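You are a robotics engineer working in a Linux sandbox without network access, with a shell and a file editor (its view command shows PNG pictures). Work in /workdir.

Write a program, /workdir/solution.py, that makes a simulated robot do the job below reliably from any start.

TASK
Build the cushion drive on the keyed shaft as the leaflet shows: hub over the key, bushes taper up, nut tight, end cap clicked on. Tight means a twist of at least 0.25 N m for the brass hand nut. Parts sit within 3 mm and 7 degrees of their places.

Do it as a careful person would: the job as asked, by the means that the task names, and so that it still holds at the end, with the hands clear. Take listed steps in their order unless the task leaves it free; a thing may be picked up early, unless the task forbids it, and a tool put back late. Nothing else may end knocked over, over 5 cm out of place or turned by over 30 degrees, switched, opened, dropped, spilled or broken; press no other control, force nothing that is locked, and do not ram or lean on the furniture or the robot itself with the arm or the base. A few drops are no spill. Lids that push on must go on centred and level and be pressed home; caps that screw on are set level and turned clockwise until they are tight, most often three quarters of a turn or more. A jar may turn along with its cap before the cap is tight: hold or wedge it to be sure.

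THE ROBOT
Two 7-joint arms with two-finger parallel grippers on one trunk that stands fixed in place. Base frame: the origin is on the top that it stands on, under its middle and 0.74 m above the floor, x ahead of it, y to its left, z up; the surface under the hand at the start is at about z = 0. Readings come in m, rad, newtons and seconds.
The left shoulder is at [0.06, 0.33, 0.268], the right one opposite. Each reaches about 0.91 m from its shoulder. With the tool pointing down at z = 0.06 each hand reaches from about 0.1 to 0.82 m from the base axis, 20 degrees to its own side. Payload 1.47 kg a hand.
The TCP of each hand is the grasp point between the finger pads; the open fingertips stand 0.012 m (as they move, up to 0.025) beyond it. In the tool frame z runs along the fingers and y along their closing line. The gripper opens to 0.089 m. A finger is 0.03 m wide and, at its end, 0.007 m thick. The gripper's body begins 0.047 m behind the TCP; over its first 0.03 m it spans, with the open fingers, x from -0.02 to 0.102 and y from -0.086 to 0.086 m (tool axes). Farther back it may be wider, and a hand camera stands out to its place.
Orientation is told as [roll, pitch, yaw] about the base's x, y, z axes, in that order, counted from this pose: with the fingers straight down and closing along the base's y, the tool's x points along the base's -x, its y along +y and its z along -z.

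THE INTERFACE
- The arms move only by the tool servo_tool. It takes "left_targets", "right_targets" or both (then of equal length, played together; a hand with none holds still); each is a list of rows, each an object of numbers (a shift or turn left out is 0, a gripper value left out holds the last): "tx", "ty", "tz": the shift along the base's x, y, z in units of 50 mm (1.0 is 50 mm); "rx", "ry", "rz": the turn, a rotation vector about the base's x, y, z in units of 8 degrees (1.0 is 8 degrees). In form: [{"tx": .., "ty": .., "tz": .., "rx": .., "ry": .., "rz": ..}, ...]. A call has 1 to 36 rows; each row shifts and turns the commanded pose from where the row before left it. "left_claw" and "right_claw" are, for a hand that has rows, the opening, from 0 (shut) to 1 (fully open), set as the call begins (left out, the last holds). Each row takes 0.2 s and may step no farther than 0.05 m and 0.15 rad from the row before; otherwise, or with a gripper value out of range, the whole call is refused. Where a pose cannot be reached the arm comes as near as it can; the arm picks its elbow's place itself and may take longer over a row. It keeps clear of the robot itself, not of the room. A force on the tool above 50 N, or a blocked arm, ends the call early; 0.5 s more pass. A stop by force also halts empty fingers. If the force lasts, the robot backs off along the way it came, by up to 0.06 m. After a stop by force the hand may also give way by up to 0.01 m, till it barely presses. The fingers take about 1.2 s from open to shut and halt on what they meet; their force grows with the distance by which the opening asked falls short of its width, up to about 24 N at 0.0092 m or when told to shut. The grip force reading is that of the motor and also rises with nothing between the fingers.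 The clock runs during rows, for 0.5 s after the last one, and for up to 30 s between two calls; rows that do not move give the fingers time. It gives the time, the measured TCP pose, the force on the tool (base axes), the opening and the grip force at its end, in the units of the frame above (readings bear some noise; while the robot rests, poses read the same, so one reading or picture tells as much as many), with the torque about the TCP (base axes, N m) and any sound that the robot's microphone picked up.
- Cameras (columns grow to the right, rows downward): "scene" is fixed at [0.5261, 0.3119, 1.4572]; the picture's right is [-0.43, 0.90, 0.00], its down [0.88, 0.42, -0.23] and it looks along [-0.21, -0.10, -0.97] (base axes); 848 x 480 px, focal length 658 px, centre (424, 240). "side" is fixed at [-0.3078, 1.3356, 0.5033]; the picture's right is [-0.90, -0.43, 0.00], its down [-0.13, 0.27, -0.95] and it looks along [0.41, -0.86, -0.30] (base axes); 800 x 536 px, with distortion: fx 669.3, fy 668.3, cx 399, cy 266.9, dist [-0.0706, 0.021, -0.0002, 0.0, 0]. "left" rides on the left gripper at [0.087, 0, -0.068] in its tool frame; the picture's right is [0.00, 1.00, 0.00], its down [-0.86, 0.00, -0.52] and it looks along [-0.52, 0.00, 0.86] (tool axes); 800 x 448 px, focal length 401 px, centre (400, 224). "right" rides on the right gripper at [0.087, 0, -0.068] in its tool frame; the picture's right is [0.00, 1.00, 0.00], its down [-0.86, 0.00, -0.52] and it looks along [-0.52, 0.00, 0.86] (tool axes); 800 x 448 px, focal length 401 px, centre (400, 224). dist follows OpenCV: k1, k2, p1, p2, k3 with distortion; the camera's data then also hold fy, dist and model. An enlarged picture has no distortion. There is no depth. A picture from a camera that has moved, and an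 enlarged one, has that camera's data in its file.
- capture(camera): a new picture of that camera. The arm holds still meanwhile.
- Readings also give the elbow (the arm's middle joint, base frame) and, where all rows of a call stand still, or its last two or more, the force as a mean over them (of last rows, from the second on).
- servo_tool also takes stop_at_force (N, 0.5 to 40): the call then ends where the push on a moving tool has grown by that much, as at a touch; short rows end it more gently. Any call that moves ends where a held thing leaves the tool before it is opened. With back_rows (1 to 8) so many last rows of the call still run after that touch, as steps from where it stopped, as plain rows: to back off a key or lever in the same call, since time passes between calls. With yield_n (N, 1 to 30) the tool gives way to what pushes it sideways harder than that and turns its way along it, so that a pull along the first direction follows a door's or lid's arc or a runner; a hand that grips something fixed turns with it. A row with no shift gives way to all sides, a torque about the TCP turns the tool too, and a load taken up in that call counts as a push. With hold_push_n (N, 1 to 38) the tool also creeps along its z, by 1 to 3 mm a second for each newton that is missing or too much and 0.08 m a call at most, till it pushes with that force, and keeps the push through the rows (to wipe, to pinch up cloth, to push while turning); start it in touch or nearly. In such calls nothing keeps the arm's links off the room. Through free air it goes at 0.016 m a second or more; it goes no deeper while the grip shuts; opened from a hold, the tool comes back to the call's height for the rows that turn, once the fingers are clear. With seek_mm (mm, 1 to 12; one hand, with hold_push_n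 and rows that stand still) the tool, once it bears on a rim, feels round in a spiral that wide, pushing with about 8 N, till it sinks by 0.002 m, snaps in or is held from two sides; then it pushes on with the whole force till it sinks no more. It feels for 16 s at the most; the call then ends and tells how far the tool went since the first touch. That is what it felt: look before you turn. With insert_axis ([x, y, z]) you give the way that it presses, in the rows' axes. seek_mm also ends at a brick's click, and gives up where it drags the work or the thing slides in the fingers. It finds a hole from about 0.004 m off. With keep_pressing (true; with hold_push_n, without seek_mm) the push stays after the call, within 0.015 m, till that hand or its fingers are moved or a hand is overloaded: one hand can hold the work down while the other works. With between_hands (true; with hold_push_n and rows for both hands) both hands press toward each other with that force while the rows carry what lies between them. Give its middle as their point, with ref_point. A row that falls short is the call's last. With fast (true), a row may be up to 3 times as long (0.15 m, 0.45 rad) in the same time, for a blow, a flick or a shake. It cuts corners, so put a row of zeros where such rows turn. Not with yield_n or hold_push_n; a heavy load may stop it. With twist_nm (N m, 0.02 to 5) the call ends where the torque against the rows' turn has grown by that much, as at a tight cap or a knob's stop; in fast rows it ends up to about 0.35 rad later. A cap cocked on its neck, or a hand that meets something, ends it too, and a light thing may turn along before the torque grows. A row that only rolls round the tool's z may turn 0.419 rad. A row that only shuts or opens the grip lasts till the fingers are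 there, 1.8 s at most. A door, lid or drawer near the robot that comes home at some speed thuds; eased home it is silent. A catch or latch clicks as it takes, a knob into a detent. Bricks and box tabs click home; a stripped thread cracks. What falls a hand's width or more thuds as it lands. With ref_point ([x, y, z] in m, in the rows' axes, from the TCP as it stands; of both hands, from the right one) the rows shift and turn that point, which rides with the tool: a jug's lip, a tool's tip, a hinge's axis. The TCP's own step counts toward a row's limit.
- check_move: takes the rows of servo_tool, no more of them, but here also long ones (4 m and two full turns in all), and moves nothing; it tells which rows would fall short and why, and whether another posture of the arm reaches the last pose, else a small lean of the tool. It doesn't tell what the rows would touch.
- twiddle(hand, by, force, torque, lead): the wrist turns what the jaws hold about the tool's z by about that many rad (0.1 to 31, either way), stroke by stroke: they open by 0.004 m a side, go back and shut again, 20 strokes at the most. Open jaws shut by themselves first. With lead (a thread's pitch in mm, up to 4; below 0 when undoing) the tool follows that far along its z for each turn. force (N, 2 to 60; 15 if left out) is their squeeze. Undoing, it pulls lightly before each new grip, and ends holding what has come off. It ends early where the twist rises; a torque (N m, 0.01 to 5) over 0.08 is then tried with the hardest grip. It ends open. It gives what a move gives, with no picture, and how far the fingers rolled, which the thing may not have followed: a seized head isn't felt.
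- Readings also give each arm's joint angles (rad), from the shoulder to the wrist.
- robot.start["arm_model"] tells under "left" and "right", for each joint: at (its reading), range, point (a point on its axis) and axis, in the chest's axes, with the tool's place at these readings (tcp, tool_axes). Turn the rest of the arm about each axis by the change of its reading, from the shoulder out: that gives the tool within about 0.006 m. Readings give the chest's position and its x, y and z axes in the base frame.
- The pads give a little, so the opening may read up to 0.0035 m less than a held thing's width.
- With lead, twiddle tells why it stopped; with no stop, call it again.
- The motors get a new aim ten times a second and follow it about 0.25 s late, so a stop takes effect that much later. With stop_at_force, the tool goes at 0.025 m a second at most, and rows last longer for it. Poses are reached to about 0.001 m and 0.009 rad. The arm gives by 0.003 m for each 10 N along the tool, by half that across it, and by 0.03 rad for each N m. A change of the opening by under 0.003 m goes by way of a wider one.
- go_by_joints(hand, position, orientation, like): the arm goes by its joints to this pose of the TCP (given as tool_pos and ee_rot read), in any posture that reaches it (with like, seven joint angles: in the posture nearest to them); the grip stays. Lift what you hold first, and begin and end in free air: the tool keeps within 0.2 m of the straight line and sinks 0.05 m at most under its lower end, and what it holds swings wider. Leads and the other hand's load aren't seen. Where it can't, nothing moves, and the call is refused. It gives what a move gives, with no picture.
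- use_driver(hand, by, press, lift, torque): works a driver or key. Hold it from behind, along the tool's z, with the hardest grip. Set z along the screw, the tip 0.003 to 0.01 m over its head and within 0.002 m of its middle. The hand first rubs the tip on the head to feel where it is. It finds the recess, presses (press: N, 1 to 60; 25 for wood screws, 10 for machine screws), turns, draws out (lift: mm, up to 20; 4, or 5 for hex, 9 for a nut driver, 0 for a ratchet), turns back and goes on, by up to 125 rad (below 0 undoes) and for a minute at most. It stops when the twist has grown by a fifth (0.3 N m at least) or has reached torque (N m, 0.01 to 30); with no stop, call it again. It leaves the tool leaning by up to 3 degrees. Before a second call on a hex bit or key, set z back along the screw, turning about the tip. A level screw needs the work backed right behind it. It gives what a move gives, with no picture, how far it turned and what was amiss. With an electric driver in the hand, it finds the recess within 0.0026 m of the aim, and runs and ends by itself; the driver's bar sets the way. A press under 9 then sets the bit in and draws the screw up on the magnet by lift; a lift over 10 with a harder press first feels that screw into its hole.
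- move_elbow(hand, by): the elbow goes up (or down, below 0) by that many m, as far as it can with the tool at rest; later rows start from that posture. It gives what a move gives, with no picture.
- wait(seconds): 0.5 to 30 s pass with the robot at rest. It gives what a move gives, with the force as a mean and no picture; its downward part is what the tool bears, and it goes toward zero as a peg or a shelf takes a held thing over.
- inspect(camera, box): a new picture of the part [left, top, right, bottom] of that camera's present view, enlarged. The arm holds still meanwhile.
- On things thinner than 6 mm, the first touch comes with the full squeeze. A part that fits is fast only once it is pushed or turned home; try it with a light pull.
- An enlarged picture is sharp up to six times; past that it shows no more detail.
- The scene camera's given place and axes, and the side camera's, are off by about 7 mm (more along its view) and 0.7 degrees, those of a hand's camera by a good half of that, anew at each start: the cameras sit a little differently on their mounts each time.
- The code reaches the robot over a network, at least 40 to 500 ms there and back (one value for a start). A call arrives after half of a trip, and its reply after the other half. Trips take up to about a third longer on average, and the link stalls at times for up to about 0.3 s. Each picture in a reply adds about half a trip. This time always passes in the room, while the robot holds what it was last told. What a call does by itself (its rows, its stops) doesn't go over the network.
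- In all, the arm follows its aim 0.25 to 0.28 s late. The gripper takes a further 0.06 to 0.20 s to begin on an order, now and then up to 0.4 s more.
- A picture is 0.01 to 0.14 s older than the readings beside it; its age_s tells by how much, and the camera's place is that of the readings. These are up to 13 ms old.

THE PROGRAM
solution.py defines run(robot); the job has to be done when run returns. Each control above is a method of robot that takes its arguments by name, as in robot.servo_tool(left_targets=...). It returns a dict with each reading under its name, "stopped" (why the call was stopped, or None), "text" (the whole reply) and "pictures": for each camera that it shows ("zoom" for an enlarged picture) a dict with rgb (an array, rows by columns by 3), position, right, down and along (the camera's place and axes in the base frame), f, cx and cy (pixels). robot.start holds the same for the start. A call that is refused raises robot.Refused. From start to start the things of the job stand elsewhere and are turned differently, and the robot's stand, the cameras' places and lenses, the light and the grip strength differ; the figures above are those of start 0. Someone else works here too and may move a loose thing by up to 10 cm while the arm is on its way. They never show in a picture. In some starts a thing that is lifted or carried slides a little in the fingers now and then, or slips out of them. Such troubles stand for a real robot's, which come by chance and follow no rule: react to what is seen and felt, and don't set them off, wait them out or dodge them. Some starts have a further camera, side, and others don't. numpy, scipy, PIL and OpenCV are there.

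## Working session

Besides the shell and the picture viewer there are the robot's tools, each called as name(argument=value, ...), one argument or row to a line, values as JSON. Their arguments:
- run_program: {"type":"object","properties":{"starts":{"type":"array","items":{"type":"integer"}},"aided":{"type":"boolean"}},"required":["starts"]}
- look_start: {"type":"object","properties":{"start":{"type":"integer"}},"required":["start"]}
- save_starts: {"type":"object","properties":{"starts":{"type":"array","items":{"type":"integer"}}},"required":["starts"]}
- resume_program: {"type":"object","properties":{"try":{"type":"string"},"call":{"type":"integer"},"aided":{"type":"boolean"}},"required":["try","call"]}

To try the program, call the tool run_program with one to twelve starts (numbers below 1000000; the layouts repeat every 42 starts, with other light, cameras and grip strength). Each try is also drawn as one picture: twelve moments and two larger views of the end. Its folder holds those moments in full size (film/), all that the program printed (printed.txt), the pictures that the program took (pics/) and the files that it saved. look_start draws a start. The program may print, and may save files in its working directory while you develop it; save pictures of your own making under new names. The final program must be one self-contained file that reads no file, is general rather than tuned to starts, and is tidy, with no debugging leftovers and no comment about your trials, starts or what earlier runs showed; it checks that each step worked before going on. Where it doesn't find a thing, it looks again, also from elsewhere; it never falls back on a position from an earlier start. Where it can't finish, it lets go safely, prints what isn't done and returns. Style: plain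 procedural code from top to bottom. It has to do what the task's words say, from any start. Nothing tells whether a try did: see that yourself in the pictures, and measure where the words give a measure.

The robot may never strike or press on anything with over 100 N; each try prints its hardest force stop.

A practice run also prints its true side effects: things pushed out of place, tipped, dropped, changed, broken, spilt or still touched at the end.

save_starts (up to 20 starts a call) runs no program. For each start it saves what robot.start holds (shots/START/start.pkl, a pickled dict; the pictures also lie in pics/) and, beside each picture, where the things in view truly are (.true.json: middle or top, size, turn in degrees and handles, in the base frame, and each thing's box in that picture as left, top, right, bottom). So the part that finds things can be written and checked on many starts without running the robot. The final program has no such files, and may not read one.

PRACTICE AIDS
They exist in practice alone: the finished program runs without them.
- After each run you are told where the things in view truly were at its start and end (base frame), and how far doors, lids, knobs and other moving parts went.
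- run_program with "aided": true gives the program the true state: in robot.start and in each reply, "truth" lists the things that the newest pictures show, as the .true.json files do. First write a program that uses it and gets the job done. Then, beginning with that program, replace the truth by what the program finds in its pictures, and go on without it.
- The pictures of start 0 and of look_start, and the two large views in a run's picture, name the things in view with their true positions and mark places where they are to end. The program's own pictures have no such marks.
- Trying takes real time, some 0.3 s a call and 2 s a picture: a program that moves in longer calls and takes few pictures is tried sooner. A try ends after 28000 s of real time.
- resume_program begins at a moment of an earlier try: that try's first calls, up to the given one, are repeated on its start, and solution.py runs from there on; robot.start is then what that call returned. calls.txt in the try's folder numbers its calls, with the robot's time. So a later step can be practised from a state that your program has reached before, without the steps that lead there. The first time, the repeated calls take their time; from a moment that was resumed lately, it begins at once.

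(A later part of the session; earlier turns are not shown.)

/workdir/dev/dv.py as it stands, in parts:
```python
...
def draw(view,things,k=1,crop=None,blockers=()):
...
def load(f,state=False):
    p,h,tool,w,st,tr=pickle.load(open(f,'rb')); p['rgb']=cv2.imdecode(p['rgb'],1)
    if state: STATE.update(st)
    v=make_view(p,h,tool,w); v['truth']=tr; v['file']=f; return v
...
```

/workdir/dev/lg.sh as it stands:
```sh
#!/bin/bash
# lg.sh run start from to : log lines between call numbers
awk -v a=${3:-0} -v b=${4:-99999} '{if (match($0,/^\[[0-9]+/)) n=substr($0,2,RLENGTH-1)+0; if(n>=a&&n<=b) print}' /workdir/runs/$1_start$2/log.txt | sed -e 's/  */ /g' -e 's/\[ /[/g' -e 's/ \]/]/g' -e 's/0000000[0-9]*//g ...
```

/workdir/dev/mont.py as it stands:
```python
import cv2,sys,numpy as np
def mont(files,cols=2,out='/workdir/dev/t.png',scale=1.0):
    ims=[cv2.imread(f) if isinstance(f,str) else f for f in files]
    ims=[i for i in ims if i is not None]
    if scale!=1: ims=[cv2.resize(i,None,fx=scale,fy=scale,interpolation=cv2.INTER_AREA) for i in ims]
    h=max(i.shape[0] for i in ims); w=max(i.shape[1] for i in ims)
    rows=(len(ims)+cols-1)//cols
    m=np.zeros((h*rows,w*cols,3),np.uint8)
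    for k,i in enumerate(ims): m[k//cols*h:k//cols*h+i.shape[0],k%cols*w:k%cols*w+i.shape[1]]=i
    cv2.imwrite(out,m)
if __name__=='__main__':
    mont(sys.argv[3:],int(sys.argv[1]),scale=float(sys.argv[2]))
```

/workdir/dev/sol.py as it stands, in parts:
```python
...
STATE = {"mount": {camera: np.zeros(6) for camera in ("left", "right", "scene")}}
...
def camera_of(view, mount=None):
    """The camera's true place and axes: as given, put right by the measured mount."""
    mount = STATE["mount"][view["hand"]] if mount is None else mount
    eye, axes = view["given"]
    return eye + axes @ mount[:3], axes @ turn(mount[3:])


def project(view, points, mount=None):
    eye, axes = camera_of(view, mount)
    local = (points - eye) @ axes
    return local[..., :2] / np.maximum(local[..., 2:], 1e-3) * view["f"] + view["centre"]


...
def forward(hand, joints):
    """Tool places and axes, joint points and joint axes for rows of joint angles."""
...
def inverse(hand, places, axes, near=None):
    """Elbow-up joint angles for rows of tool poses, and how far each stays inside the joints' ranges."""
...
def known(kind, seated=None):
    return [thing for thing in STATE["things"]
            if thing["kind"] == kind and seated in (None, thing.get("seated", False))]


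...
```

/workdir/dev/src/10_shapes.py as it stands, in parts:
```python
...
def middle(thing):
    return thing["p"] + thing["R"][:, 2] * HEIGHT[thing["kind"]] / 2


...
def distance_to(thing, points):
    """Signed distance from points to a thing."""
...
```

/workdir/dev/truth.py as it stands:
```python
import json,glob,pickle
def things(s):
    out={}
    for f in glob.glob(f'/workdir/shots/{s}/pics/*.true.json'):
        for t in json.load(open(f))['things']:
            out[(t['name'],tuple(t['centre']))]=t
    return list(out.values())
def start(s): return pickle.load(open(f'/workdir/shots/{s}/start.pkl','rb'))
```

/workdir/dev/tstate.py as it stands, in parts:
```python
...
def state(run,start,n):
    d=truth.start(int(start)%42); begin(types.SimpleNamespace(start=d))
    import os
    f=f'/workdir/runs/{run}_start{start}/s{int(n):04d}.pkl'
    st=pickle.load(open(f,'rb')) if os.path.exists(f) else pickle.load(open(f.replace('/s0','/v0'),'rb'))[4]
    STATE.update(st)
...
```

```bash
cd /workdir/dev; grep -n "leant\|stops so far" /workdir/runs/028_start102/log.txt | awk -F'stopped:' '{print $1, substr($2,1,150)}' | grep leant | head; W=200 ./lg.sh 028 102 283 300 | head -40; cat /workdir/runs/028_start102/printed.txt | tail
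```

```text
337:[290 463]     servo_tool    [('the left forearm leant on something, up to 45 N', ''), ('hardest press of base, trunk or arm so far', '45 N')]
339:[291 464]     servo_tool   stopped in row 1 (left hand): the arm was blocked (forearm on something outside) [('the left forearm leant on something, up to 77 N', ''), ('hardest 
[283 454] look left
[283 454] <check_seated 0.2s> True pin [262.4 71.2 28.3] tilt 0.0 hd -148 yaw 0.6 m 0.33 | true off [0.6 -0.2 -0.] tilt 0 yaw 159.0
[283 454] NOTE forced 3.33
[283 454] CHECKPOINT bush
[283 454] NOTE forced 3.33
[284 456] move left [0.264 0.07 0.21] ok err [-1.5 -0. 0.2] [-4. 2. -0.] F [0.1 -0.1 -0.2] w 0.0315 
[285 459] gbj left [0.356 -0.101 0.21] ok err [-1.2 -0.4 -0.7] [2. 1. -1.] F [-1.4 -1.2 -0.3] w 0.0315 
[286 460] move left [0.356 -0.101 0.062] ok err [2.3 -0.6 -1.] [-1. 1. -3.] F [0. -0.2 0.2] w 0.0355 {'width': 0.036} 
[288 461] look left
[288 461] <inspect_part 0.2s> True bush [405.1 -157.3 -0.] tilt 0.0 hd 88 yaw 0.0 m 0.68 moved [-0.6 0.1 -0.] | true off [0.9 0.3 0.5] tilt 0 yaw 115.0
[290 463] servo_tool stopped: [('the left forearm leant on something, up to 45 N', ''), ('hardest press of base, trunk or arm so far', '45 N')]
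[290 463] move left [0.384 -0.133 0.037] ok err [2.3 -0.6 5.7] [-4. -3. -1.] F [-0.7 0.8 0.1] w 0.0355 {'speed': 0.1} 
[291 464] servo_tool stopped: stopped in row 1 (left hand): the arm was blocked (forearm on something outside) [('the left forearm leant on something, up to 77 N', ''), ('hardest press of base, trunk 
[291 464] move left [0.395 -0.146 0.027] SHORT err [-10.4 14.3 29.3] [-13. -10. -1.] F [-0.1 0.7 0.2] w 0.0359 {'saf': 7} 
[292 465] servo_tool stopped: [('hardest press of base, trunk or arm so far', '75 N'), ('stops so far', 1)]
[292 465] move left [0.385 -0.132 0.057] ok err [0.1 0. 0.1] [1. -1. -0.] F [0.1 0. 0.6] w 0.0359 {'width': 0.036} 
[293 466] servo_tool stopped: [('hardest press of base, trunk or arm so far', '75 N'), ('stops so far', 1)]
[293 466] move left [0.355 -0.101 0.062] ok err [-0. -0.1 -1.] [2. 2. 1.] F [0. 0. 0.4] w 0.0356 {'speed': 0.1} 
[294 469] servo_tool stopped: [('hardest press of base, trunk or arm so far', '75 N'), ('stops so far', 1)]
[294 469] move left [0.355 -0.101 0.21] ok err [3.2 0.4 -1.9] [0. -0. -2.] F [0.9 0.7 0.2] w 0.0356 
[295 474] go_by_joints stopped: [('hardest press of base, trunk or arm so far', '75 N'), ('stops so far', 1)]
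[295 474] gbj left [0.06 0.77 0.42] ok err [0. 0.3 -0.7] [-4. -0. 2.] F [0.2 0.6 0.3] w 0.0356 
[296 474] servo_tool stopped: [('hardest press of base, trunk or arm so far', '75 N'), ('stops so far', 1)]
[296 474] move left [0.06 0.77 0.42] ok err [1.1 -0.6 0.6] [3. -2. 2.] F [-0.4 -0.1 0.1] w 0.0746 {'width': 0.089} 
[297 477] go_by_joints stopped: [('hardest press of base, trunk or arm so far', '75 N'), ('stops so far', 1)]
[297 477] gbj right [0.393 -0.141 0.221] ok err [-0.2 0.2 -0.3] [1. -2. 2.] F [-0.2 -0.2 -0.4] w 0.0888 
[298 478] wait stopped: [('hardest press of base, trunk or arm so far', '75 N'), ('stops so far', 1)]
[299 478] look right
[300 481] go_by_joints stopped: [('hardest press of base, trunk or arm so far', '75 N'), ('stops so far', 1)]
[300 481] gbj right [0.395 -0.162 0.241] ok err [0.4 -0.4 0.3] [-1. -4. 1.] F [0.3 -0.6 -0.6] w 0.0888 
The nut is tight: 0.35 N m.
Not done: cap; a cap could not be fitted.
snapped False 2228 s, real 2854
```

```bash
cd /workdir/dev; ls /workdir/runs/028_start102 | grep -v "^v\|^s0\|^s1" ; sed -n 288,293p /workdir/runs/028_start102/calls.txt | cut -c1-400; cat tstate.py; cat fake.py; cat tmass.py
```

```text
calls.txt
film
film.png
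log.txt
pics
printed.txt
solution.py
288 461.3 s capture
289 461.6 s check_move
290 462.8 s servo_tool
291 464.5 s servo_tool
292 465.3 s servo_tool
293 466.5 s servo_tool
from dv import *
import truth,types
def state(run,start,n):
    d=truth.start(int(start)%42); begin(types.SimpleNamespace(start=d))
    import os
    f=f'/workdir/runs/{run}_start{start}/s{int(n):04d}.pkl'
    st=pickle.load(open(f,'rb')) if os.path.exists(f) else pickle.load(open(f.replace('/s0','/v0'),'rb'))[4]
    STATE.update(st)
def plan_map(things,path='t.png',extra=()):
    im=np.full((700,1200,3),255,np.uint8)
    P=lambda p:(int(600-p[1]*800),int(650-p[0]*800))
    for t in list(things)+list(extra):
        pts=(EDGES[t['kind']][:,:3]@t['R'].T+t['p'])
        for p in pts: cv2.circle(im,P(p),1,(0,0,255) if any(t is e for e in extra) else (0,0,0))
    cv2.imwrite(path,im)
"""kinematic stand-in: runs transfer() offline"""
from tstate import *
import sol
LOG={}
def set_reading(hand,pose,j,width=None):
    before=tool_pose(hand); r=dict(STATE['reading'])
    r[hand+'_tool_pos']=pose[0]; r[hand+'_ee_rot']=Rotation.from_matrix(pose[1]@AT_ZERO).as_euler('xyz'); r[hand+'_joint angles']=j
    if width is not None: r[hand+'_width']=width
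    STATE['reading']=r; STATE['aim'][hand]=pose
    if hand in STATE['held']: p=STATE['held'][hand]; p.update(carried(p,before,pose))
def fmove(hand,poses,speed=.2,width=None,**o):
    if width is not None:
        set_reading(hand,tool_pose(hand),reading(hand,'joint angles'),width if width>0 else grip_width(LOG['part']))
    for goal in poses:
        p,R=tool_pose(hand); spin=turn_between(R,goal[1]); n=int(max(np.linalg.norm(goal[0]-p)/.02,np.linalg.norm(spin)/.14))+1
        for f in np.arange(1,n+1)/n:
            pose=(p+(goal[0]-p)*f,turn(spin*f)@R)
            j,room=inverse(hand,pose[0][None],pose[1][None],reading(hand,'joint angles'))
            if room[0]<0: LOG['ik']=LOG.get('ik',0)+1
            set_reading(hand,pose,j[0])
            part=STATE['held'].get(hand); pts=hand_points(reading(hand,'width'))
            others=[t for t in STATE['things'] if t is not LOG['part']]
            if part and speed==.15:
                pts=np.vstack([pts,(EDGES[part['kind']][::3,:3]@part['R'].T+part['p']-pose[0])@pose[1]])
                LOG['len']=LOG.get('len',0)+np.linalg.norm(goal[0]-p)/n
                if np.linalg.norm((middle(part)-known('shaft')[0]['p'])[:2])<.038: LOG['over']=LOG.get('over',0)+np.linalg.norm((goal[0]-p)[:2])/n
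            g=clearance(pts,pose[0][None],pose[1][None],others)[0]
            if g<LOG.get('gap',(1,))[0]:
                w=pts@pose[1].T+pose[0]; LOG['gap']=(round(g,4),min(others,key=lambda t:distance_to(t,w).min())['kind'],speed)
            LOG.setdefault('path',[]).append(pose[0])
    return True
def fgbj(hand,pose):
    set_reading(hand,pose,inverse(hand,pose[0][None],pose[1][None])[0][0]); return True
def finsert(hand,part,seat):
    fmove(hand,[aligned(tool_pose(hand),part,seat)],.01); return True
_tr=sol.transfer
def ftransfer(part,aside=False):
    old=LOG.get('part'); LOG['part']=part; LOG['n']=LOG.get('n',0)+1; r=_tr(part,aside); LOG['part']=old; return r
_fw=sol.find_way
def ffw(*a,**k):
    t=time.process_time(); r=_fw(*a,**k); LOG['tway']=max(LOG.get('tway',0),round(time.process_time()-t,1))
    if r is None and k['detours']: LOG['noway']=LOG.get('noway',0)+1
    return r
def flose(part): LOG['lost']=True
for k,v in dict(move=fmove,go_by_joints=fgbj,within_reach=lambda *a:True,inspect_part=lambda *a:True,look=lambda *a:None,measure_held=lambda *a:True,
    measure_seat=lambda v,h,s:s,insert=finsert,check_seated=lambda *a:None,transfer=ftransfer,find_way=ffw,lose=flose).items(): setattr(sol,k,v)
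def load_state(run,s,n):
    state(run,s,n); STATE['holds']=HOLDS
    STATE['reading']=dict(STATE['reading'])
    for hand in SHOULDER:
        b=OUTWARD[hand]*np.pi/2; fgbj(hand,(SHOULDER[hand]+level(b)*.44+UP*.42,tool_axes(b))); STATE['parked'][hand]=True
    LOG.clear()
HOLDS={}
def go(part,tries=4):
    t=time.process_time()
    for _ in range(tries):
        n=LOG.get('moves',0); before=[t['p'].copy() for t in STATE['things']]
        sol.transfer(part)
        if part.get('seated') or all(np.allclose(a,t['p']) for a,t in zip(before,STATE['things'])): break
    return f"{'ok ' if part.get('seated') else 'FAIL'} t {time.process_time()-t:.0f} "+' '.join(f'{k} {round(v,3) if isinstance(v,float) else v}' for k,v in LOG.items() if k not in('part','path')).replace('np.float64','')
def checkpoints(runs=('017','018','019','020','021')):
    out={}
    for r in runs:
        for d in glob.glob(f'/workdir/runs/{r}_start*'):
            s=d.split('start')[1]; L=[(int(l[1:].split()[0]),l.split()[-1]) for l in open(d+'/log.txt') if 'CHECKPOINT' in l] if glob.glob(d+'/log.txt') else []
            if len(L)>len(out.get(int(s)%42,(0,0,[]))[2]): out[int(s)%42]=(r,s,L)
    return out
if __name__=='__main__':
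    for run,s,n in (('021','44',85),('021','63',79)):
        load_state(run,s,n); print(s,go(known('hub')[0]))
    print({k:(v[0],v[1],len(v[2])) for k,v in checkpoints().items()})
from fake import *
kinds=sys.argv[1].split(','); N=int(sys.argv[2]); rng=np.random.default_rng(int(sys.argv[3])); C=checkpoints(); keys=sorted(C); ok=0; T=[]
for i in range(N):
    kind=kinds[i%len(kinds)]
    while True:
        run,s,L=C[rng.choice(keys)]; ns=[n for n,k in L if k==kind]
        if ns: break
    n=rng.choice(ns); load_state(run,s,n)
    if not known(kind,False): continue
    part=sol.next_part(kind)
    for _ in range(100):
        d=level(rng.uniform(0,6.28))*rng.uniform(.05,.1); q={**part,'p':part['p']+d}; q['p'][2]=0 if tilt(part)<3 else q['p'][2]
        pts=EDGES[kind][:,:3]@q['R'].T+q['p']
        if q['p'][0]>-.035 and all(distance_to(t,pts).min()>(.004 if t['kind']!='post' else -.023 if kind in('hub','pulley') else 0) for t in all_but(part)): break
    else: continue
    part.update(q); p0=part['p'].copy(); r=go(part)
    bad='FAIL' in r or LOG.get('ik') or LOG['gap'][0]<.0005 or LOG.get('noway') or LOG['n']>1
    ok+=not bad; T.append((LOG.get('over',0),LOG.get('len',0),LOG.get('tway',0)))
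    if bad: print(kind,run,s,n,(p0*1000).round().tolist(),r,flush=True)
print('plain',ok,'of',len(T),np.mean(T,0),np.max(T,0))
```

```bash
cd /workdir/dev; cat > t102.py <<'E'
from tstate import *
state('028','102',288)
p,hand,tool,width,st,tr=pickle.load(open('/workdir/runs/028_start102/v0288.pkl','rb'))
print(tool[0],tool[1][:,2],known('shaft')[0]['p'])
for back in (0,0.04,0.044):
    pl=tool[0]+tool[1][:,2]*back
    j,room=inverse('left',pl[None],tool[1][None])
    pts,ax=forward('left',j)[2:]
    print(j.round(2)); print(pts[0].round(3)); 
    links=np.vstack([np.linspace(pts[0,3],pts[0,4],20),np.linspace(pts[0,4],pts[0,5],10),np.linspace(pts[0,5],pts[0,6],10)])
    for t in STATE['things']:
        d=distance_to(t,links)
        if d.min()<.15: print(t['kind'],d.min().round(3),d.argmin())
print(STATE['robot'].start['arm_model']['left'])
print(ax[0].round(2))
E
python3 t102.py; ls /workdir/runs/028_start102/film
```

```text
[ 0.3579 -0.101   0.0616] [ 0.5734 -0.6482 -0.501 ] [0.2994 0.05   0.    ]
[[ 0.92  0.67  0.16  2.54  0.24 -1.13 -0.09]]
[[ 0.06   0.33   0.268]
 [ 0.06   0.33   0.268]
 [ 0.17   0.184  0.497]
 [ 0.188  0.147  0.465]
 [ 0.186  0.083  0.12 ]
 [ 0.186  0.083  0.12 ]
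 [ 0.272 -0.004  0.137]]
stand 0.066 8
stand 0.066 8
post 0.074 19
pole 0.06 0
shaft 0.054 37
pulley 0.094 38
washer 0.085 0
sleeve 0.088 0
cap 0.087 0
nut 0.084 0
spacer 0.085 0
bush 0.086 0
bush 0.086 0
bush 0.086 0
bush 0.086 0
bush 0.073 0
bush 0.086 0
pin 0.085 19
pin 0.065 39
pin 0.073 35
pin 0.085 19
pin 0.061 37
pin 0.085 19
hub 0.072 37
[[ 0.97  0.77  0.09  2.4   0.22 -1.08 -0.06]]
[[ 0.06   0.33   0.268]
 [ 0.06   0.33   0.268]
 [ 0.175  0.162  0.479]
 [ 0.192  0.129  0.443]
 [ 0.211  0.058  0.1  ]
 [ 0.211  0.058  0.1  ]
 [ 0.295 -0.03   0.117]]
stand 0.066 7
stand 0.066 7
post 0.07 19
pole 0.06 0
shaft 0.05 35
pulley 0.093 36
washer 0.085 0
sleeve 0.088 0
cap 0.087 0
nut 0.084 0
spacer 0.085 0
bush 0.086 0
bush 0.086 0
bush 0.086 0
bush 0.086 0
bush 0.082 0
bush 0.086 0
pin 0.073 19
pin 0.055 37
pin 0.057 31
pin 0.073 19
pin 0.045 34
pin 0.073 19
hub 0.054 34
[[ 0.97  0.77  0.08  2.39  0.21 -1.07 -0.06]]
[[ 0.06   0.33   0.268]
 [ 0.06   0.33   0.268]
 [ 0.175  0.16   0.477]
 [ 0.193  0.127  0.441]
 [ 0.213  0.056  0.098]
 [ 0.213  0.056  0.098]
 [ 0.297 -0.032  0.115]]
stand 0.066 7
stand 0.066 7
post 0.07 19
pole 0.06 0
shaft 0.05 35
pulley 0.093 35
washer 0.085 0
sleeve 0.088 0
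cap 0.087 0
nut 0.084 0
spacer 0.085 0
bush 0.086 0
bush 0.086 0
bush 0.086 0
bush 0.086 0
bush 0.083 0
bush 0.086 0
pin 0.072 19
pin 0.053 36
pin 0.055 31
pin 0.072 19
pin 0.043 33
pin 0.072 19
hub 0.053 34
{'at': [0.86882, -0.31102, -0.21101, 1.94028, -0.06458, 1.50604, -2.46964], 'range': [[-3.05433, 3.05433], [-2.02458, 2.05949], [-3.05433, 3.05433], [-0.05236, 3.15905], [-3.05433, 3.05433], [-1.65806, 3.10669], [-3.05433, 3.05433]], 'point': [[0.06, 0.33, 0.0], [0.06, 0.33, 0.0], [0.0021, 0.3985, 0.279], [0.0421, 0.3682, 0.2947], [0.3166, 0.1563, 0.3497], [0.3166, 0.1563, 0.3497], [0.3761, 0.109, 0.2527]], 'axis': [[0.0, 0.0, -1.0], [0.7636, 0.6457, 0.0], [0.1976, -0.2336, -0.952], [0.6179, 0.7837, -0.0641], [-0.781, 0.6211, 0.0648], [0.6224, 0.7827, 0.0003], [-0.0002, -0.0003, 1.0]], 'slides': [False, False, False, False, False, False, False], 'tcp': [0.3761, 0.109, 0.1029], 'tool_axes': [[-1.0, -0.0001, -0.0002], [-0.0001, 1.0, 0.0003], [0.0002, 0.0003, -1.0]]}
[[ 0.    0.   -1.  ]
 [ 0.83  0.56  0.  ]
 [-0.39  0.58 -0.71]
 [ 0.86  0.51 -0.06]
 [ 0.06  0.01  1.  ]
 [ 0.73  0.68 -0.05]
 [-0.57  0.65  0.5 ]]
00_0s.png
01_45s.png
02_125s.png
03_212s.png
04_350s.png
05_542s.png
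06_748s.png
07_977s.png
08_1206s.png
09_1491s.png
10_1852s.png
11_2228s.png
```

```bash
cd /workdir/dev; W=170 ./lg.sh 028 102 785 1060 | grep -v "^\[[0-9 ]*\] \(move\|gbj\).* ok \|hardest press\|\] look \|measure_seat\|plan_put.*None" | head -70
```

```text
[785 1450] <measure_height 0.1s> nut 99.0
[785 1450] <tighten_nut 0.4s> 0.35
[785 1450] NOTE forced 6.35
[785 1450] CHECKPOINT cap
[785 1450] NOTE forced 6.35
[786 1454] REFUSED go_by_joints it found no way there; nothing moved
[787 1462] servo_tool stopped: [('right hand out of reach, approached as far as the arm can', 'row 34 (row 34: the arm would meet the other arm; short by 0.01 m and 0.035
[787 1462] move right [0.308 0.312 0.21] SHORT err [6.5 -7.2 2.7] [-25. -0. -13.] F [0. 0. 0.2] w 0.0536 
[787 1462] gbj right [0.308 0.312 0.21] SHORT err [6.5 -7.2 2.7] [-25. -0. -13.] F [0. 0. 0.2] w 0.0536 
[787 1462] NOTE forced 7.21
[788 1464] servo_tool stopped: [('right hand out of reach, approached as far as the arm can', 'row 1 (row 1: the arm would meet the other arm; short by 0.036 m and 0.0 ra
[788 1464] move right [0.315 0.305 0.29] SHORT err [-0.1 -0.6 -74.] [-1. -1. -1.] F [-0.4 -0.7 0.4] w 0.0536 
[794 1477] <inspect_part 0.2s> True cap [372.1 356.2 0.] tilt 0.0 hd 166 yaw 0.0 m 0.67 moved [0.3 -0.5 0.] None
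[800 1484] <plan_put 0.1s> lean 60 seat [0.38 0.4684 0.0145]
[803 1492] <measure_held 0.2s> True shift(tool) [-0.72 -0.14 -0.] turn [-0. -0. 0.1] cap [380.3 469.8 44.1] tilt 90.3 hd -90 yaw 0.9 m 0.38 None
[808 1498] move left [0.38 0.438 0.024] SHORT err [0.3 0.7 1.3] [5. -0. 3.] F [1.2 -0.3 1.6] w 0.0188 {'saf': 8} 
[808 1498] <insert 0.0s> True off seat [0.4 -0. -1.8]
[810 1500] NOTE forced 4.51
[810 1500] CHECKPOINT cap
[810 1500] NOTE forced 4.51
[815 1511] <inspect_part 0.1s> True cap [379.7 467.2 9.5] tilt 90.0 hd -91 yaw -95.1 m 0.68 moved [-0.3 -1.1 -0.] None
[822 1519] <plan_put 0.2s> lean 30 seat [0.16 0.12 0.0217]
[826 1532] <measure_held 0.2s> True shift(tool) [0.54 0.28 0.] turn [-0. -0. 0.2] cap [159.6 120.4 49.6] tilt 179.7 hd -94 yaw 104.6 m 0.45 None
[830 1537] <insert 0.0s> True off seat [-0.6 -1.3 -2.2]
[832 1539] NOTE forget cap [160. 120. 16.7] tilt 180.0 hd 0 yaw 180.0 m 0.40
[843 1554] <find_again 1.2s> ['cap [159.4 119.3 16.7] tilt 180.0 hd -18 yaw -180.0 m 0.77']
[843 1554] CHECKPOINT cap
[843 1554] <choose_plan 12.7s> cap right cost 4.34 open 0.033 lean 60 pick [0.158 0.1027 0.0279] to cap [154.1 114.1 14.5] tilt 90.0 hd 45 yaw 45.0 m 0.00
[848 1579] <inspect_part 0.2s> True cap [159.8 120. 16.7] tilt 180.0 hd 70 yaw -180.0 m 0.77 moved [0.4 0.6 -0.] None
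[855 1587] <plan_put 0.0s> lean 30 seat [0.16 0.0284 0.0145]
[859 1602] <measure_held 0.2s> False shift(tool) [-3.87 -0.23 4.56] turn [0. 10.5 -0.5] cap [158.5 22. 41.4] tilt 100.4 hd -90 yaw -178.8 m 0.51 None
[859 1602] <plan_put 0.1s> lean 50 seat [0.16 0.02 0.0217]
[862 1612] <measure_held 0.2s> True shift(tool) [2.09 0.19 0.] turn [0. 0. 0.] cap [158.1 20.2 51.] tilt 179.6 hd -71 yaw -144.9 m 0.50 None
[867 1617] <insert 0.0s> True off seat [1. 0.3 -3.]
[869 1620] CHECKPOINT cap
[869 1620] <choose_plan 7.8s> cap right cost 4.97 open 0.033 lean 60 pick [0.1691 0.006 0.0279] to cap [160. 28.4 14.5] tilt 90.0 hd -90 yaw -90.0 m 0.00
[874 1633] <inspect_part 0.2s> True cap [163.2 11.6 0.] tilt 0.0 hd 133 yaw -0.0 m 0.56 moved [3.2 -8.4 -16.7] None
[874 1633] <choose_plan 0.2s> cap right cost 0.70 open 0.033 lean 0 pick [0.1632 0.0116 0.0292] to drive
[879 1640] <inspect_part 0.2s> True cap [164.9 11.5 0.] tilt 0.0 hd 116 yaw -0.0 m 0.35 moved [1.7 -0.1 0.] None
[886 1648] <plan_put 0.1s> lean 0 seat [0.2994 0.05 0.12]
[889 1653] <measure_held 0.2s> False shift(tool) [-7.12 0.09 -8.29] turn [-0. 27.5 -0.] cap [298. 49.5 150.8] tilt 27.9 hd -135 yaw -20.6 m 0.29 None
[890 1655] move right [0.299 0.05 0.021] SHORT err [1. 2.2 132.8] [5. -2. 3.] F [0.5 -0.3 0.5] w 0.0187 {'saf': 5} 
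[903 1676] <find_again 1.6s> ['cap [364.3 278.5 16.7] tilt 180.0 hd 112 yaw -180.0 m 0.74']
[903 1676] CHECKPOINT cap
[903 1676] <choose_plan 10.8s> cap left cost 4.65 open 0.033 lean 60 pick [0.3537 0.2657 0.0279] to cap [154.1 114.1 14.5] tilt 90.0 hd 45 yaw 45.0 m 0.00
[907 1696] <inspect_part 0.2s> True cap [364.4 277.9 16.7] tilt 180.0 hd 72 yaw 180.0 m 0.73 moved [0.1 -0.7 -0.] None
[913 1702] <plan_put 0.0s> lean 30 seat [0.36 0.4684 0.0145]
[916 1712] <measure_held 0.2s> False shift(tool) [-0.95 -0.38 6.56] turn [0.1 21.6 -0.3] cap [358.9 463.8 40.] tilt 111.6 hd -90 yaw -162.7 m 0.46 None
[916 1712] <plan_put 0.2s> lean 39 seat [0.36 0.46 0.0217]
[919 1720] <measure_held 0.2s> True shift(tool) [0.23 0.3 -0.] turn [0. -0. 0.2] cap [358.9 460.4 48.9] tilt 179.8 hd -173 yaw -95.4 m 0.41 None
[924 1725] <insert 0.0s> True off seat [-0.3 -0.7 -4.]
[926 1728] CHECKPOINT cap
[926 1728] <choose_plan 11.0s> cap left cost 4.32 open 0.033 lean 60 pick [0.3734 0.4501 0.0279] to cap [154.1 114.1 14.5] tilt 90.0 hd 45 yaw 45.0 m 0.00
[926 1728] <choose_plan 11.1s> cap left cost 4.32 open 0.033 lean 60 pick [0.3576 0.4765 0.0279] to cap [154.1 114.1 14.5] tilt 90.0 hd 45 yaw 45.0 m 0.00
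[931 1760] <inspect_part 0.2s> True cap [363.1 455.4 16.7] tilt 180.0 hd -30 yaw -180.0 m 0.71 moved [3.1 -4.6 -0.] None
[931 1760] <choose_plan 11.0s> cap left cost 4.32 open 0.033 lean 60 pick [0.3609 0.4719 0.0279] to cap [154.1 114.1 14.5] tilt 90.0 hd 45 yaw 45.0 m 0.00
[936 1776] <inspect_part 0.2s> True cap [363.1 455.3 16.7] tilt 180.0 hd -22 yaw -180.0 m 0.71 moved [0. -0.1 -0.] None
[944 1784] <plan_put 0.0s> lean 30 seat [0.3659 0.4541 0.0145]
[947 1792] <measure_held 0.2s> False shift(tool) [-3.29 0.06 5.27] turn [-0. 9. 0.] cap [361.1 458.9 41.1] tilt 98.8 hd 135 yaw -136.4 m 0.45 None
[947 1792] <plan_put 0.0s> lean 39 seat [0.3659 0.4541 0.0145]
[950 1796] <measure_held 0.1s> True shift(tool) [0.22 0.23 -0.] turn [0. -0. 0.2] cap [365.9 452.9 42.7] tilt 89.8 hd 135 yaw -135.2 m 0.48 None
[955 1801] move left [0.379 0.442 0.026] SHORT err [-1.1 -0.4 2.6] [2. 2. -4.] F [0.1 0.1 1.4] w 0.0187 {'saf': 8} 
[955 1801] <insert 0.0s> True off seat [-1. 0.6 -0.4]
[957 1804] CHECKPOINT cap
[957 1804] <choose_plan 0.3s> cap left cost 5.48 open 0.033 lean 60 pick [0.3476 0.4724 0.0286] to drive
[962 1811] <inspect_part 0.1s> True cap [349.4 470.1 9.5] tilt 90.0 hd -44 yaw 144.7 m 0.30 moved [-16.5 16. 0.] None
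[962 1811] <choose_plan 0.3s> cap left cost 5.63 open 0.033 lean 60 pick [0.368 0.452 0.0286] to drive
[967 1822] <inspect_part 0.1s> True cap [358. 463. 9.5] tilt 90.0 hd 136 yaw -45.5 m 0.40 moved [8.6 -7.1 -0.] None
[967 1822] <choose_plan 0.3s> cap left cost 5.48 open 0.033 lean 60 pick [0.3392 0.4809 0.0286] to drive
[972 1835] <inspect_part 0.1s> True cap [354.6 465.1 9.5] tilt 90.0 hd 136 yaw 137.4 m 0.55 moved [-3.4 2.1 -0.] None
```

```bash
cd /workdir/dev; W=170 ./lg.sh 028 108 1301 1545 | grep -v "^\[[0-9 ]*\] \(move\|gbj\).* ok \|hardest press\|\] look \|measure_seat\|plan_put.*None" | head -50
```

```text
[1301 2919] <measure_height 0.1s> nut 98.4
[1301 2919] <tighten_nut 0.4s> 0.33
[1301 2919] NOTE forced 4.86
[1301 2919] CHECKPOINT cap
[1301 2919] NOTE forced 4.86
[1306 2929] <inspect_part 0.2s> True cap [309. 367.8 0.] tilt 0.0 hd -141 yaw 0.0 m 0.64 moved [-0.4 -0.3 -0.] None
[1312 2938] <plan_put 0.1s> lean 30 seat [0.2341 0.1059 0.0145]
[1316 2950] <measure_held 0.2s> False shift(tool) [-2.82 0.25 3.95] turn [-0. 9.9 0.1] cap [230.6 109.7 39.3] tilt 80.2 hd -45 yaw 45.9 m 0.44 None
[1316 2950] <plan_put 0.1s> lean 40 seat [0.2341 0.1059 0.0145]
[1319 2956] <measure_held 0.2s> True shift(tool) [-0.11 -0.18 0.] turn [-0. 0. -0.1] cap [233.6 106.3 42.8] tilt 90.3 hd -45 yaw 45.2 m 0.53 None
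[1324 2963] servo_tool stopped: stopped in row 1 (left hand): the force on the tool changed by as much as was asked []
[1324 2963] move left [0.258 0.081 0.025] SHORT err [0.3 0.4 3.7] [5. 3. 2.] F [0.4 0.4 1.1] w 0.0188 {'saf': 8} 
[1324 2963] <insert 0.0s> True off seat [-0. 0.1 0.8]
[1326 2967] NOTE forced 5.55
[1326 2967] CHECKPOINT cap
[1326 2967] NOTE forced 5.55
[1329 2975] REFUSED go_by_joints it found no way there; nothing moved
[1331 2989] servo_tool stopped: [('right hand out of reach, approached as far as the arm can', 'row 25 (row 25: the arm would meet the other arm; short by 0.006 m and 0.0
[1332 2990] servo_tool stopped: [('right hand out of reach, approached as far as the arm can', 'row 1 (row 1: the arm would meet the other arm; short by 0.04 m and 0.0 ra
[1332 2990] move right [0.206 0.134 0.092] SHORT err [5.7 -1.5 118.6] [2. -2. -16.] F [-0.2 -0.3 0.2] w 0.0327 {'width': 0.033} 
[1332 2990] NOTE forced None
[1343 3011] <sightings_on_things 3.6s> []
[1343 3011] <find_again 5.0s> ['cap [240.1 99.5 -0.] tilt 0.0 hd -126 yaw -0.0 m 0.59']
[1343 3011] CHECKPOINT cap
[1343 3011] <choose_plan 0.1s> cap left cost 0.79 open 0.033 lean 0 pick [0.2401 0.0995 0.0292] to drive
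[1347 3025] <inspect_part 0.2s> True cap [240.3 98.5 -0.] tilt 0.0 hd -99 yaw -0.0 m 0.34 moved [0.1 -1. -0.] None
[1364 3050] <sightings_on_things 3.3s> []
[1364 3050] <find_again 4.5s> ['cap [239.2 97.9 0.] tilt 0.0 hd -114 yaw -0.0 m 0.60']
[1364 3050] CHECKPOINT cap
[1364 3050] <choose_plan 0.1s> cap left cost 0.79 open 0.033 lean 0 pick [0.2392 0.0979 0.0292] to drive
[1368 3064] <inspect_part 0.2s> True cap [240.4 96.5 0.] tilt 0.0 hd -80 yaw -0.0 m 0.37 moved [1.3 -1.4 0.] None
[1385 3090] <sightings_on_things 3.3s> []
[1394 3111] <sightings_on_things 6.0s> []
[1394 3111] <find_again 12.2s> ['cap [241.7 98.9 0.] tilt 0.0 hd -118 yaw -0.0 m 0.60']
[1394 3111] CHECKPOINT cap
[1394 3111] <choose_plan 0.1s> cap left cost 0.79 open 0.033 lean 0 pick [0.2417 0.0989 0.0292] to drive
[1398 3128] <inspect_part 0.2s> True cap [242.2 97.2 0.] tilt 0.0 hd -110 yaw -0.0 m 0.36 moved [0.5 -1.7 0.] None
[1415 3153] <sightings_on_things 3.4s> []
[1424 3174] <sightings_on_things 5.7s> []
[1467 3248] <find_again 16.9s> ['cap [243.1 99. -0.] tilt 0.0 hd -139 yaw -0.0 m 0.61']
[1467 3248] CHECKPOINT cap
[1467 3248] <choose_plan 0.1s> cap left cost 1.09 open 0.033 lean 0 pick [0.2431 0.099 0.0292] to drive
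[1472 3262] <inspect_part 0.2s> True cap [243.5 96.4 -0.] tilt 0.0 hd -107 yaw -0.0 m 0.31 moved [0.4 -2.6 0.] None
[1489 3287] <sightings_on_things 3.1s> []
[1498 3308] <sightings_on_things 5.7s> []
[1541 3380] <find_again 16.4s> ['cap [242.6 98.4 -0.] tilt 0.0 hd -143 yaw -0.0 m 0.61']
[1541 3380] CHECKPOINT cap
[1541 3380] <choose_plan 0.1s> cap left cost 1.09 open 0.033 lean 0 pick [0.2426 0.0984 0.0292] to drive
```

```bash
cd /workdir/dev; W=170 ./lg.sh 028 101 850 1400 | grep -v "^\[[0-9 ]*\] \(move\|gbj\).* ok \|hardest press\|\] look \|measure_seat\|plan_put.*None" | head -70
```

```text
[851 1933] <measure_height 0.1s> nut 98.0
[851 1933] <tighten_nut 0.4s> 0.57
[851 1933] NOTE forced 4.0
[851 1933] CHECKPOINT cap
[851 1933] NOTE forced 4.0
[856 1942] <inspect_part 0.2s> True cap [595.7 282.6 0.] tilt 0.0 hd -178 yaw 0.0 m 0.71 moved [0.3 -0.1 -0.] None
[861 1950] <plan_put 0.1s> lean 30 seat [0.16 0.0284 0.0145]
[865 1966] <measure_held 0.1s> False shift(tool) [-2.13 0.44 5.42] turn [-0. 19.1 0.1] cap [159.1 33.1 36.5] tilt 70.7 hd -90 yaw -75.9 m 0.43 None
[865 1966] <plan_put 0.1s> lean 41 seat [0.16 0.02 0.005]
[868 1975] <measure_held 0.1s> True shift(tool) [0.2 -0.36 -0.] turn [-0. -0. -0.] cap [159.6 20.1 32.9] tilt 0.4 hd -59 yaw 155.0 m 0.60 None
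[870 1978] servo_tool stopped: stopped in row 1 (left hand): the held thing left the tool []
[870 1978] move left [0.169 0.015 0.053] SHORT err [0.2 -0.8 0.] [-3. -0. 1.] F [0. 0. 0.7] w 0.0002 {'saf': 7} 
[870 1978] <insert 0.0s> False off seat [0.1 -0.4 11.6]
[883 2003] <find_again 1.6s> ['cap [222.8 -4.1 0.] tilt 0.0 hd -105 yaw -0.0 m 0.58']
[883 2003] CHECKPOINT cap
[883 2003] <choose_plan 1.2s> cap left cost 3.47 open 0.033 lean 10 pick [0.2148 -0.0045 0.0349] to drive
[887 2011] <inspect_part 0.2s> True cap [224.1 -3.8 0.] tilt 0.0 hd -122 yaw -0.0 m 0.52 moved [1.3 0.2 -0.] None
[892 2019] <plan_put 0.1s> lean 10 seat [0.2996 0.05 0.12]
[895 2024] <measure_held 0.2s> False shift(tool) [-3.18 0.34 -2.6] turn [0. 9.9 0.] cap [301.1 50.8 144.3] tilt 10.1 hd 16 yaw 11.3 m 0.32 None
[895 2024] <plan_put 0.1s> lean 0 seat [0.2996 0.05 0.12]
[898 2030] <measure_held 0.2s> True shift(tool) [0.86 0.23 0.] turn [0. 0. 0.] cap [298.4 50. 143.2] tilt 0.2 hd 42 yaw -3.4 m 0.32 None
[902 2036] servo_tool stopped: stopped in row 1 (left hand): the force on the tool changed by as much as was asked []
[902 2036] move left [0.285 0.05 0.147] SHORT err [-0. -0.4 14.8] [-2. 2. 0.] F [0.2 0.1 0.4] w 0.0188 {'saf': 8} 
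[903 2053] servo_tool stopped: [('the left tool went since the first touch', [-0.0014, -0.0009, -0.0002])]
[904 2061] servo_tool stopped: stopped in row 1 (left hand): it sank and bears again, or is held from two sides [('the left tool went since the first touch', [-0.0011, -0
[904 2061] move left [0.283 0.048 0.159] SHORT err [-0.9 -10.4 -5.1] [-3. 14. -32.] F [-0.9 -1. 0.8] w 0.0188 {'hold_push_n': 12, 'seek_mm': 4, 'insert_axis': [0, 0, -1]}
[904 2061] <insert 0.0s> False off seat [-2.4 -12.8 3.4]
[905 2063] <plan_put 0.1s> lean 0 seat [0.2996 0.05 0.12]
[908 2066] <measure_held 0.2s> True shift(tool) [-0.33 0.2 -0.] turn [-0. 0. -0.] cap [299.8 50.8 142.4] tilt 0.3 hd 0 yaw -3.4 m 0.30 None
[913 2074] servo_tool stopped: stopped in row 1 (left hand): the force on the tool changed by as much as was asked []
[913 2074] move left [0.283 0.049 0.148] SHORT err [0.3 -0.2 14.] [-0. 5. -0.] F [-0.8 0.1 0.3] w 0.0188 {'saf': 8} 
[914 2091] servo_tool stopped: [('the left tool went since the first touch', [-0.0017, 0.0005, -0.0002])]
[915 2108] servo_tool stopped: [('the left tool went since the first touch', [0.0004, 0.0012, -0.0004])]
[915 2108] <insert 0.0s> False off seat [-1.3 1.2 9.8]
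[916 2110] <plan_put 0.1s> lean 0 seat [0.2996 0.05 0.12]
[919 2114] <measure_held 0.2s> True shift(tool) [-0.7 -0.15 -0.] turn [-0. -0. -0.] cap [300.5 52.6 140.6] tilt 0.3 hd -19 yaw -2.1 m 0.30 None
[924 2121] servo_tool stopped: stopped in row 1 (left hand): the force on the tool changed by as much as was asked []
[924 2121] move left [0.282 0.046 0.15] SHORT err [1.3 1.8 10.6] [4. 7. 19.] F [-0.1 -0.1 0.9] w 0.0186 {'saf': 8} 
[925 2138] servo_tool stopped: [('the left tool went since the first touch', [-0.0016, 0.0004, -0.0001])]
[926 2155] servo_tool stopped: [('the left tool went since the first touch', [0.0012, 0.0006, -0.0001])]
[926 2155] <insert 0.0s> False off seat [-0. 1.1 9.6]
[927 2157] <plan_put 0.1s> lean 0 seat [0.2996 0.05 0.12]
[930 2161] <measure_held 0.2s> True shift(tool) [0.14 -0.2 -0.] turn [-0. -0. -0.] cap [299.6 50.5 141.5] tilt 0.5 hd 36 yaw -2.3 m 0.34 None
[935 2168] servo_tool stopped: stopped in row 1 (left hand): the force on the tool changed by as much as was asked []
[935 2168] move left [0.283 0.049 0.148] SHORT err [-0.4 -0.1 12.4] [-5. 2. 14.] F [-0.7 0.6 1.1] w 0.0186 {'saf': 8} 
[936 2186] servo_tool stopped: [('the left tool went since the first touch', [0.0007, -0.0006, -0.0001])]
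[937 2203] servo_tool stopped: [('the left tool went since the first touch', [-0.0039, 0.0023, -0.001])]
[937 2203] move left [0.284 0.048 0.157] SHORT err [-3.7 2.5 2.2] [-15. -10. -76.] F [-0.5 -4.6 10.6] w 0.0186 {'hold_push_n': 12, 'seek_mm': 4, 'insert_axis': [0, 0, -1]
[937 2203] <insert 0.0s> False off seat [-2.9 0.2 8.7]
[938 2204] <plan_put 0.2s> lean 0 seat [0.16 0.02 0.]
[941 2210] <measure_held 0.2s> True shift(tool) [-0.86 0.08 -0.] turn [0. -0. 0.] cap [159.4 24.6 23.8] tilt 1.3 hd -81 yaw -33.0 m 0.37 None
[946 2218] servo_tool stopped: stopped in row 1 (left hand): the force on the tool changed by as much as was asked []
[946 2218] move left [0.146 0.024 0.033] SHORT err [-1.1 3.4 -1.] [23. 4. 2.] F [-0.5 0.4 0.7] w 0.0186 {'saf': 8} 
[946 2218] <insert 0.0s> True off seat [-0. 0.2 0.9]
[948 2221] CHECKPOINT cap
[948 2221] <choose_plan 0.1s> cap left cost 0.69 open 0.033 lean 0 pick [0.16 0.02 0.0292] to drive
[953 2227] <inspect_part 0.2s> True cap [158.7 19.9 -0.] tilt 0.0 hd 75 yaw 0.0 m 0.56 moved [-1.3 -0.1 -0.] None
[959 2236] <plan_put 0.1s> lean 0 seat [0.2996 0.05 0.12]
[962 2242] <measure_held 0.2s> True shift(tool) [-1.69 -0.16 -0.] turn [-0. -0. 0.] cap [301.1 50.1 141.6] tilt 0.2 hd 108 yaw 26.8 m 0.30 None
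[967 2249] servo_tool stopped: stopped in row 1 (left hand): the force on the tool changed by as much as was asked []
[967 2249] move left [0.298 0.05 0.146] SHORT err [0.2 -0. 11.1] [-1. 1. 0.] F [0.7 0.2 1.1] w 0.0186 {'saf': 8} 
[968 2267] servo_tool stopped: [('the left tool went since the first touch', [-0.0014, 0.0004, -0.0001])]
[969 2284] servo_tool stopped: [('the left tool went since the first touch', [-0.0013, 0.0012, -0.0001])]
[969 2284] <insert 0.0s> False off seat [-2. 1.9 7.7]
[970 2285] <plan_put 0.1s> lean 0 seat [0.2996 0.05 0.12]
[973 2289] <measure_held 0.2s> True shift(tool) [-0.28 -0.06 -0.] turn [-0. 0. 0.] cap [299.4 50. 141.6] tilt 0.3 hd -26 yaw 27.7 m 0.31 None
[978 2296] servo_tool stopped: stopped in row 1 (left hand): the force on the tool changed by as much as was asked []
[978 2296] move left [0.298 0.05 0.147] SHORT err [-0.5 -0.2 10.] [2. 2. 9.] F [0.1 0.1 0.9] w 0.0186 {'saf': 8} 
[979 2314] servo_tool stopped: [('the left tool went since the first touch', [-0.0014, 0.0001, -0.0001])]
[980 2331] servo_tool stopped: [('the left tool went since the first touch', [-0.0006, 0.0035, -0.0001])]
```

```bash
cd /workdir/dev; cat dv.py; cat vm.py; ls /workdir/runs/028_start108/ | awk '/^v13[3-6]/' | tr '\n' ' '; ls /workdir/runs/028_start101/ | awk '/^v08[6-9]|^v09[5-6]/' | tr '\n' ' '
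```

```text
import sys; sys.path.insert(0,'/workdir/dev')
import pickle,numpy as np,cv2,time,glob
from sol import *
import sol
from mont import mont
np.set_printoptions(precision=4,suppress=True,linewidth=170)
def oldview(pic,r,h):
    return make_view(pic,h,(np.array(r[h+'_tool_pos']),Rotation.from_euler('xyz',r[h+'_ee_rot']).as_matrix()@np.diag([-1.,1,-1])),r[h+'_width'])
def draw(view,things,k=1,crop=None,blockers=()):
    im=view['rgb'][:,:,::-1].copy(); o=np.zeros(2)
    if crop is not None:
        c=project(view,middle(things[0]) if things[0]['kind'] in HEIGHT else things[0]['p']); o=np.round(c-crop).astype(int)
        im=cv2.warpAffine(im,np.float32([[1,0,-o[0]],[0,1,-o[1]]]),(2*crop,2*crop))
    im=cv2.resize(im,None,fx=k,fy=k,interpolation=cv2.INTER_CUBIC)
    for t in things:
        _,px,_=visible_edges(view,t,blockers)
        for u in (px-o+.5)*k-.5: cv2.circle(im,tuple(np.round(u*8).astype(int).tolist()),6 if k>1 else 3,(0,255,0),-1,cv2.LINE_AA,3)
    return im
def load(f,state=False):
    p,h,tool,w,st,tr=pickle.load(open(f,'rb')); p['rgb']=cv2.imdecode(p['rgb'],1)
    if state: STATE.update(st)
    v=make_view(p,h,tool,w); v['truth']=tr; v['file']=f; return v
NAME={'small steel hub':'hub','drive pin':'pin','red rubber bush':'bush','bronze bearing sleeve':'sleeve','blue pulley':'pulley','thick steel washer':'washer'}
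def tilt(t): return np.degrees(np.arccos(np.clip(t['R'][2,2],-1,1)))
def show(t):
    return t and f"{t['kind']} {(t['p']*1000).round(1)} tilt {tilt(t):.1f} hd {np.degrees(heading(t['R'][:,2])):.0f} yaw {np.degrees(heading(t['R'][:,0])):.1f} m {t.get('merit',0):.2f}"
from dv import *
run,start=sys.argv[1:3]; ns=sys.argv[3:] or [f[-8:-4] for f in sorted(glob.glob(f'/workdir/runs/{run}_start{start}/v*.pkl'))][-6:]
ims=[]
for n in ns:
    im=load(f'/workdir/runs/{run}_start{start}/v{int(n):04d}.pkl')['rgb'][:,:,::-1].copy(); cv2.putText(im,str(n),(5,25),0,.8,(0,255,0),2); ims.append(im)
mont(ims,2 if len(ims)<5 else 3,scale=.9 if len(ims)<5 else .65)
v1337.pkl v1340.pkl v1343.pkl v1347.pkl v1358.pkl v1361.pkl v1364.pkl v1368.pkl v0865.pkl v0868.pkl v0877.pkl v0880.pkl v0883.pkl v0887.pkl v0895.pkl v0898.pkl v0953.pkl v0962.pkl 
```

```bash
cd /workdir/dev; cat > tcrop.py <<'E'
from dv import *
# tcrop.py kind run start n n n ...  : crops round the believed part
kind,run,start=sys.argv[1:4]; ims=[]
for n in sys.argv[4:]:
    if ':' in n: start,n=n.split(':')
    v=load(f'/workdir/runs/{run}_start{start}/v{int(n):04d}.pkl',True)
    c=known(kind,False) or known(kind)
    if c: last=c[0]
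    px=project(v,middle(last)); r=int(np.clip(.03*v['f']/np.linalg.norm(camera_of(v)[0]-middle(last)),30,110))
    im=cv2.resize(draw(v,[last],1,r) if 0 else cv2.getRectSubPix(v['rgb'][:,:,::-1].copy(),(2*r,2*r),tuple(map(float,px))),(300,300),interpolation=cv2.INTER_CUBIC)
    cv2.putText(im,f'{start}:{n}',(5,20),0,.6,(0,255,0),2); ims.append(im)
mont(ims,4,scale=1)
E
python3 tcrop.py cap 028 108 1319 1347 1358 1361 1364 1368 101:0868 0877 0883 0887 0895 0953
```

```text
(no output)
```

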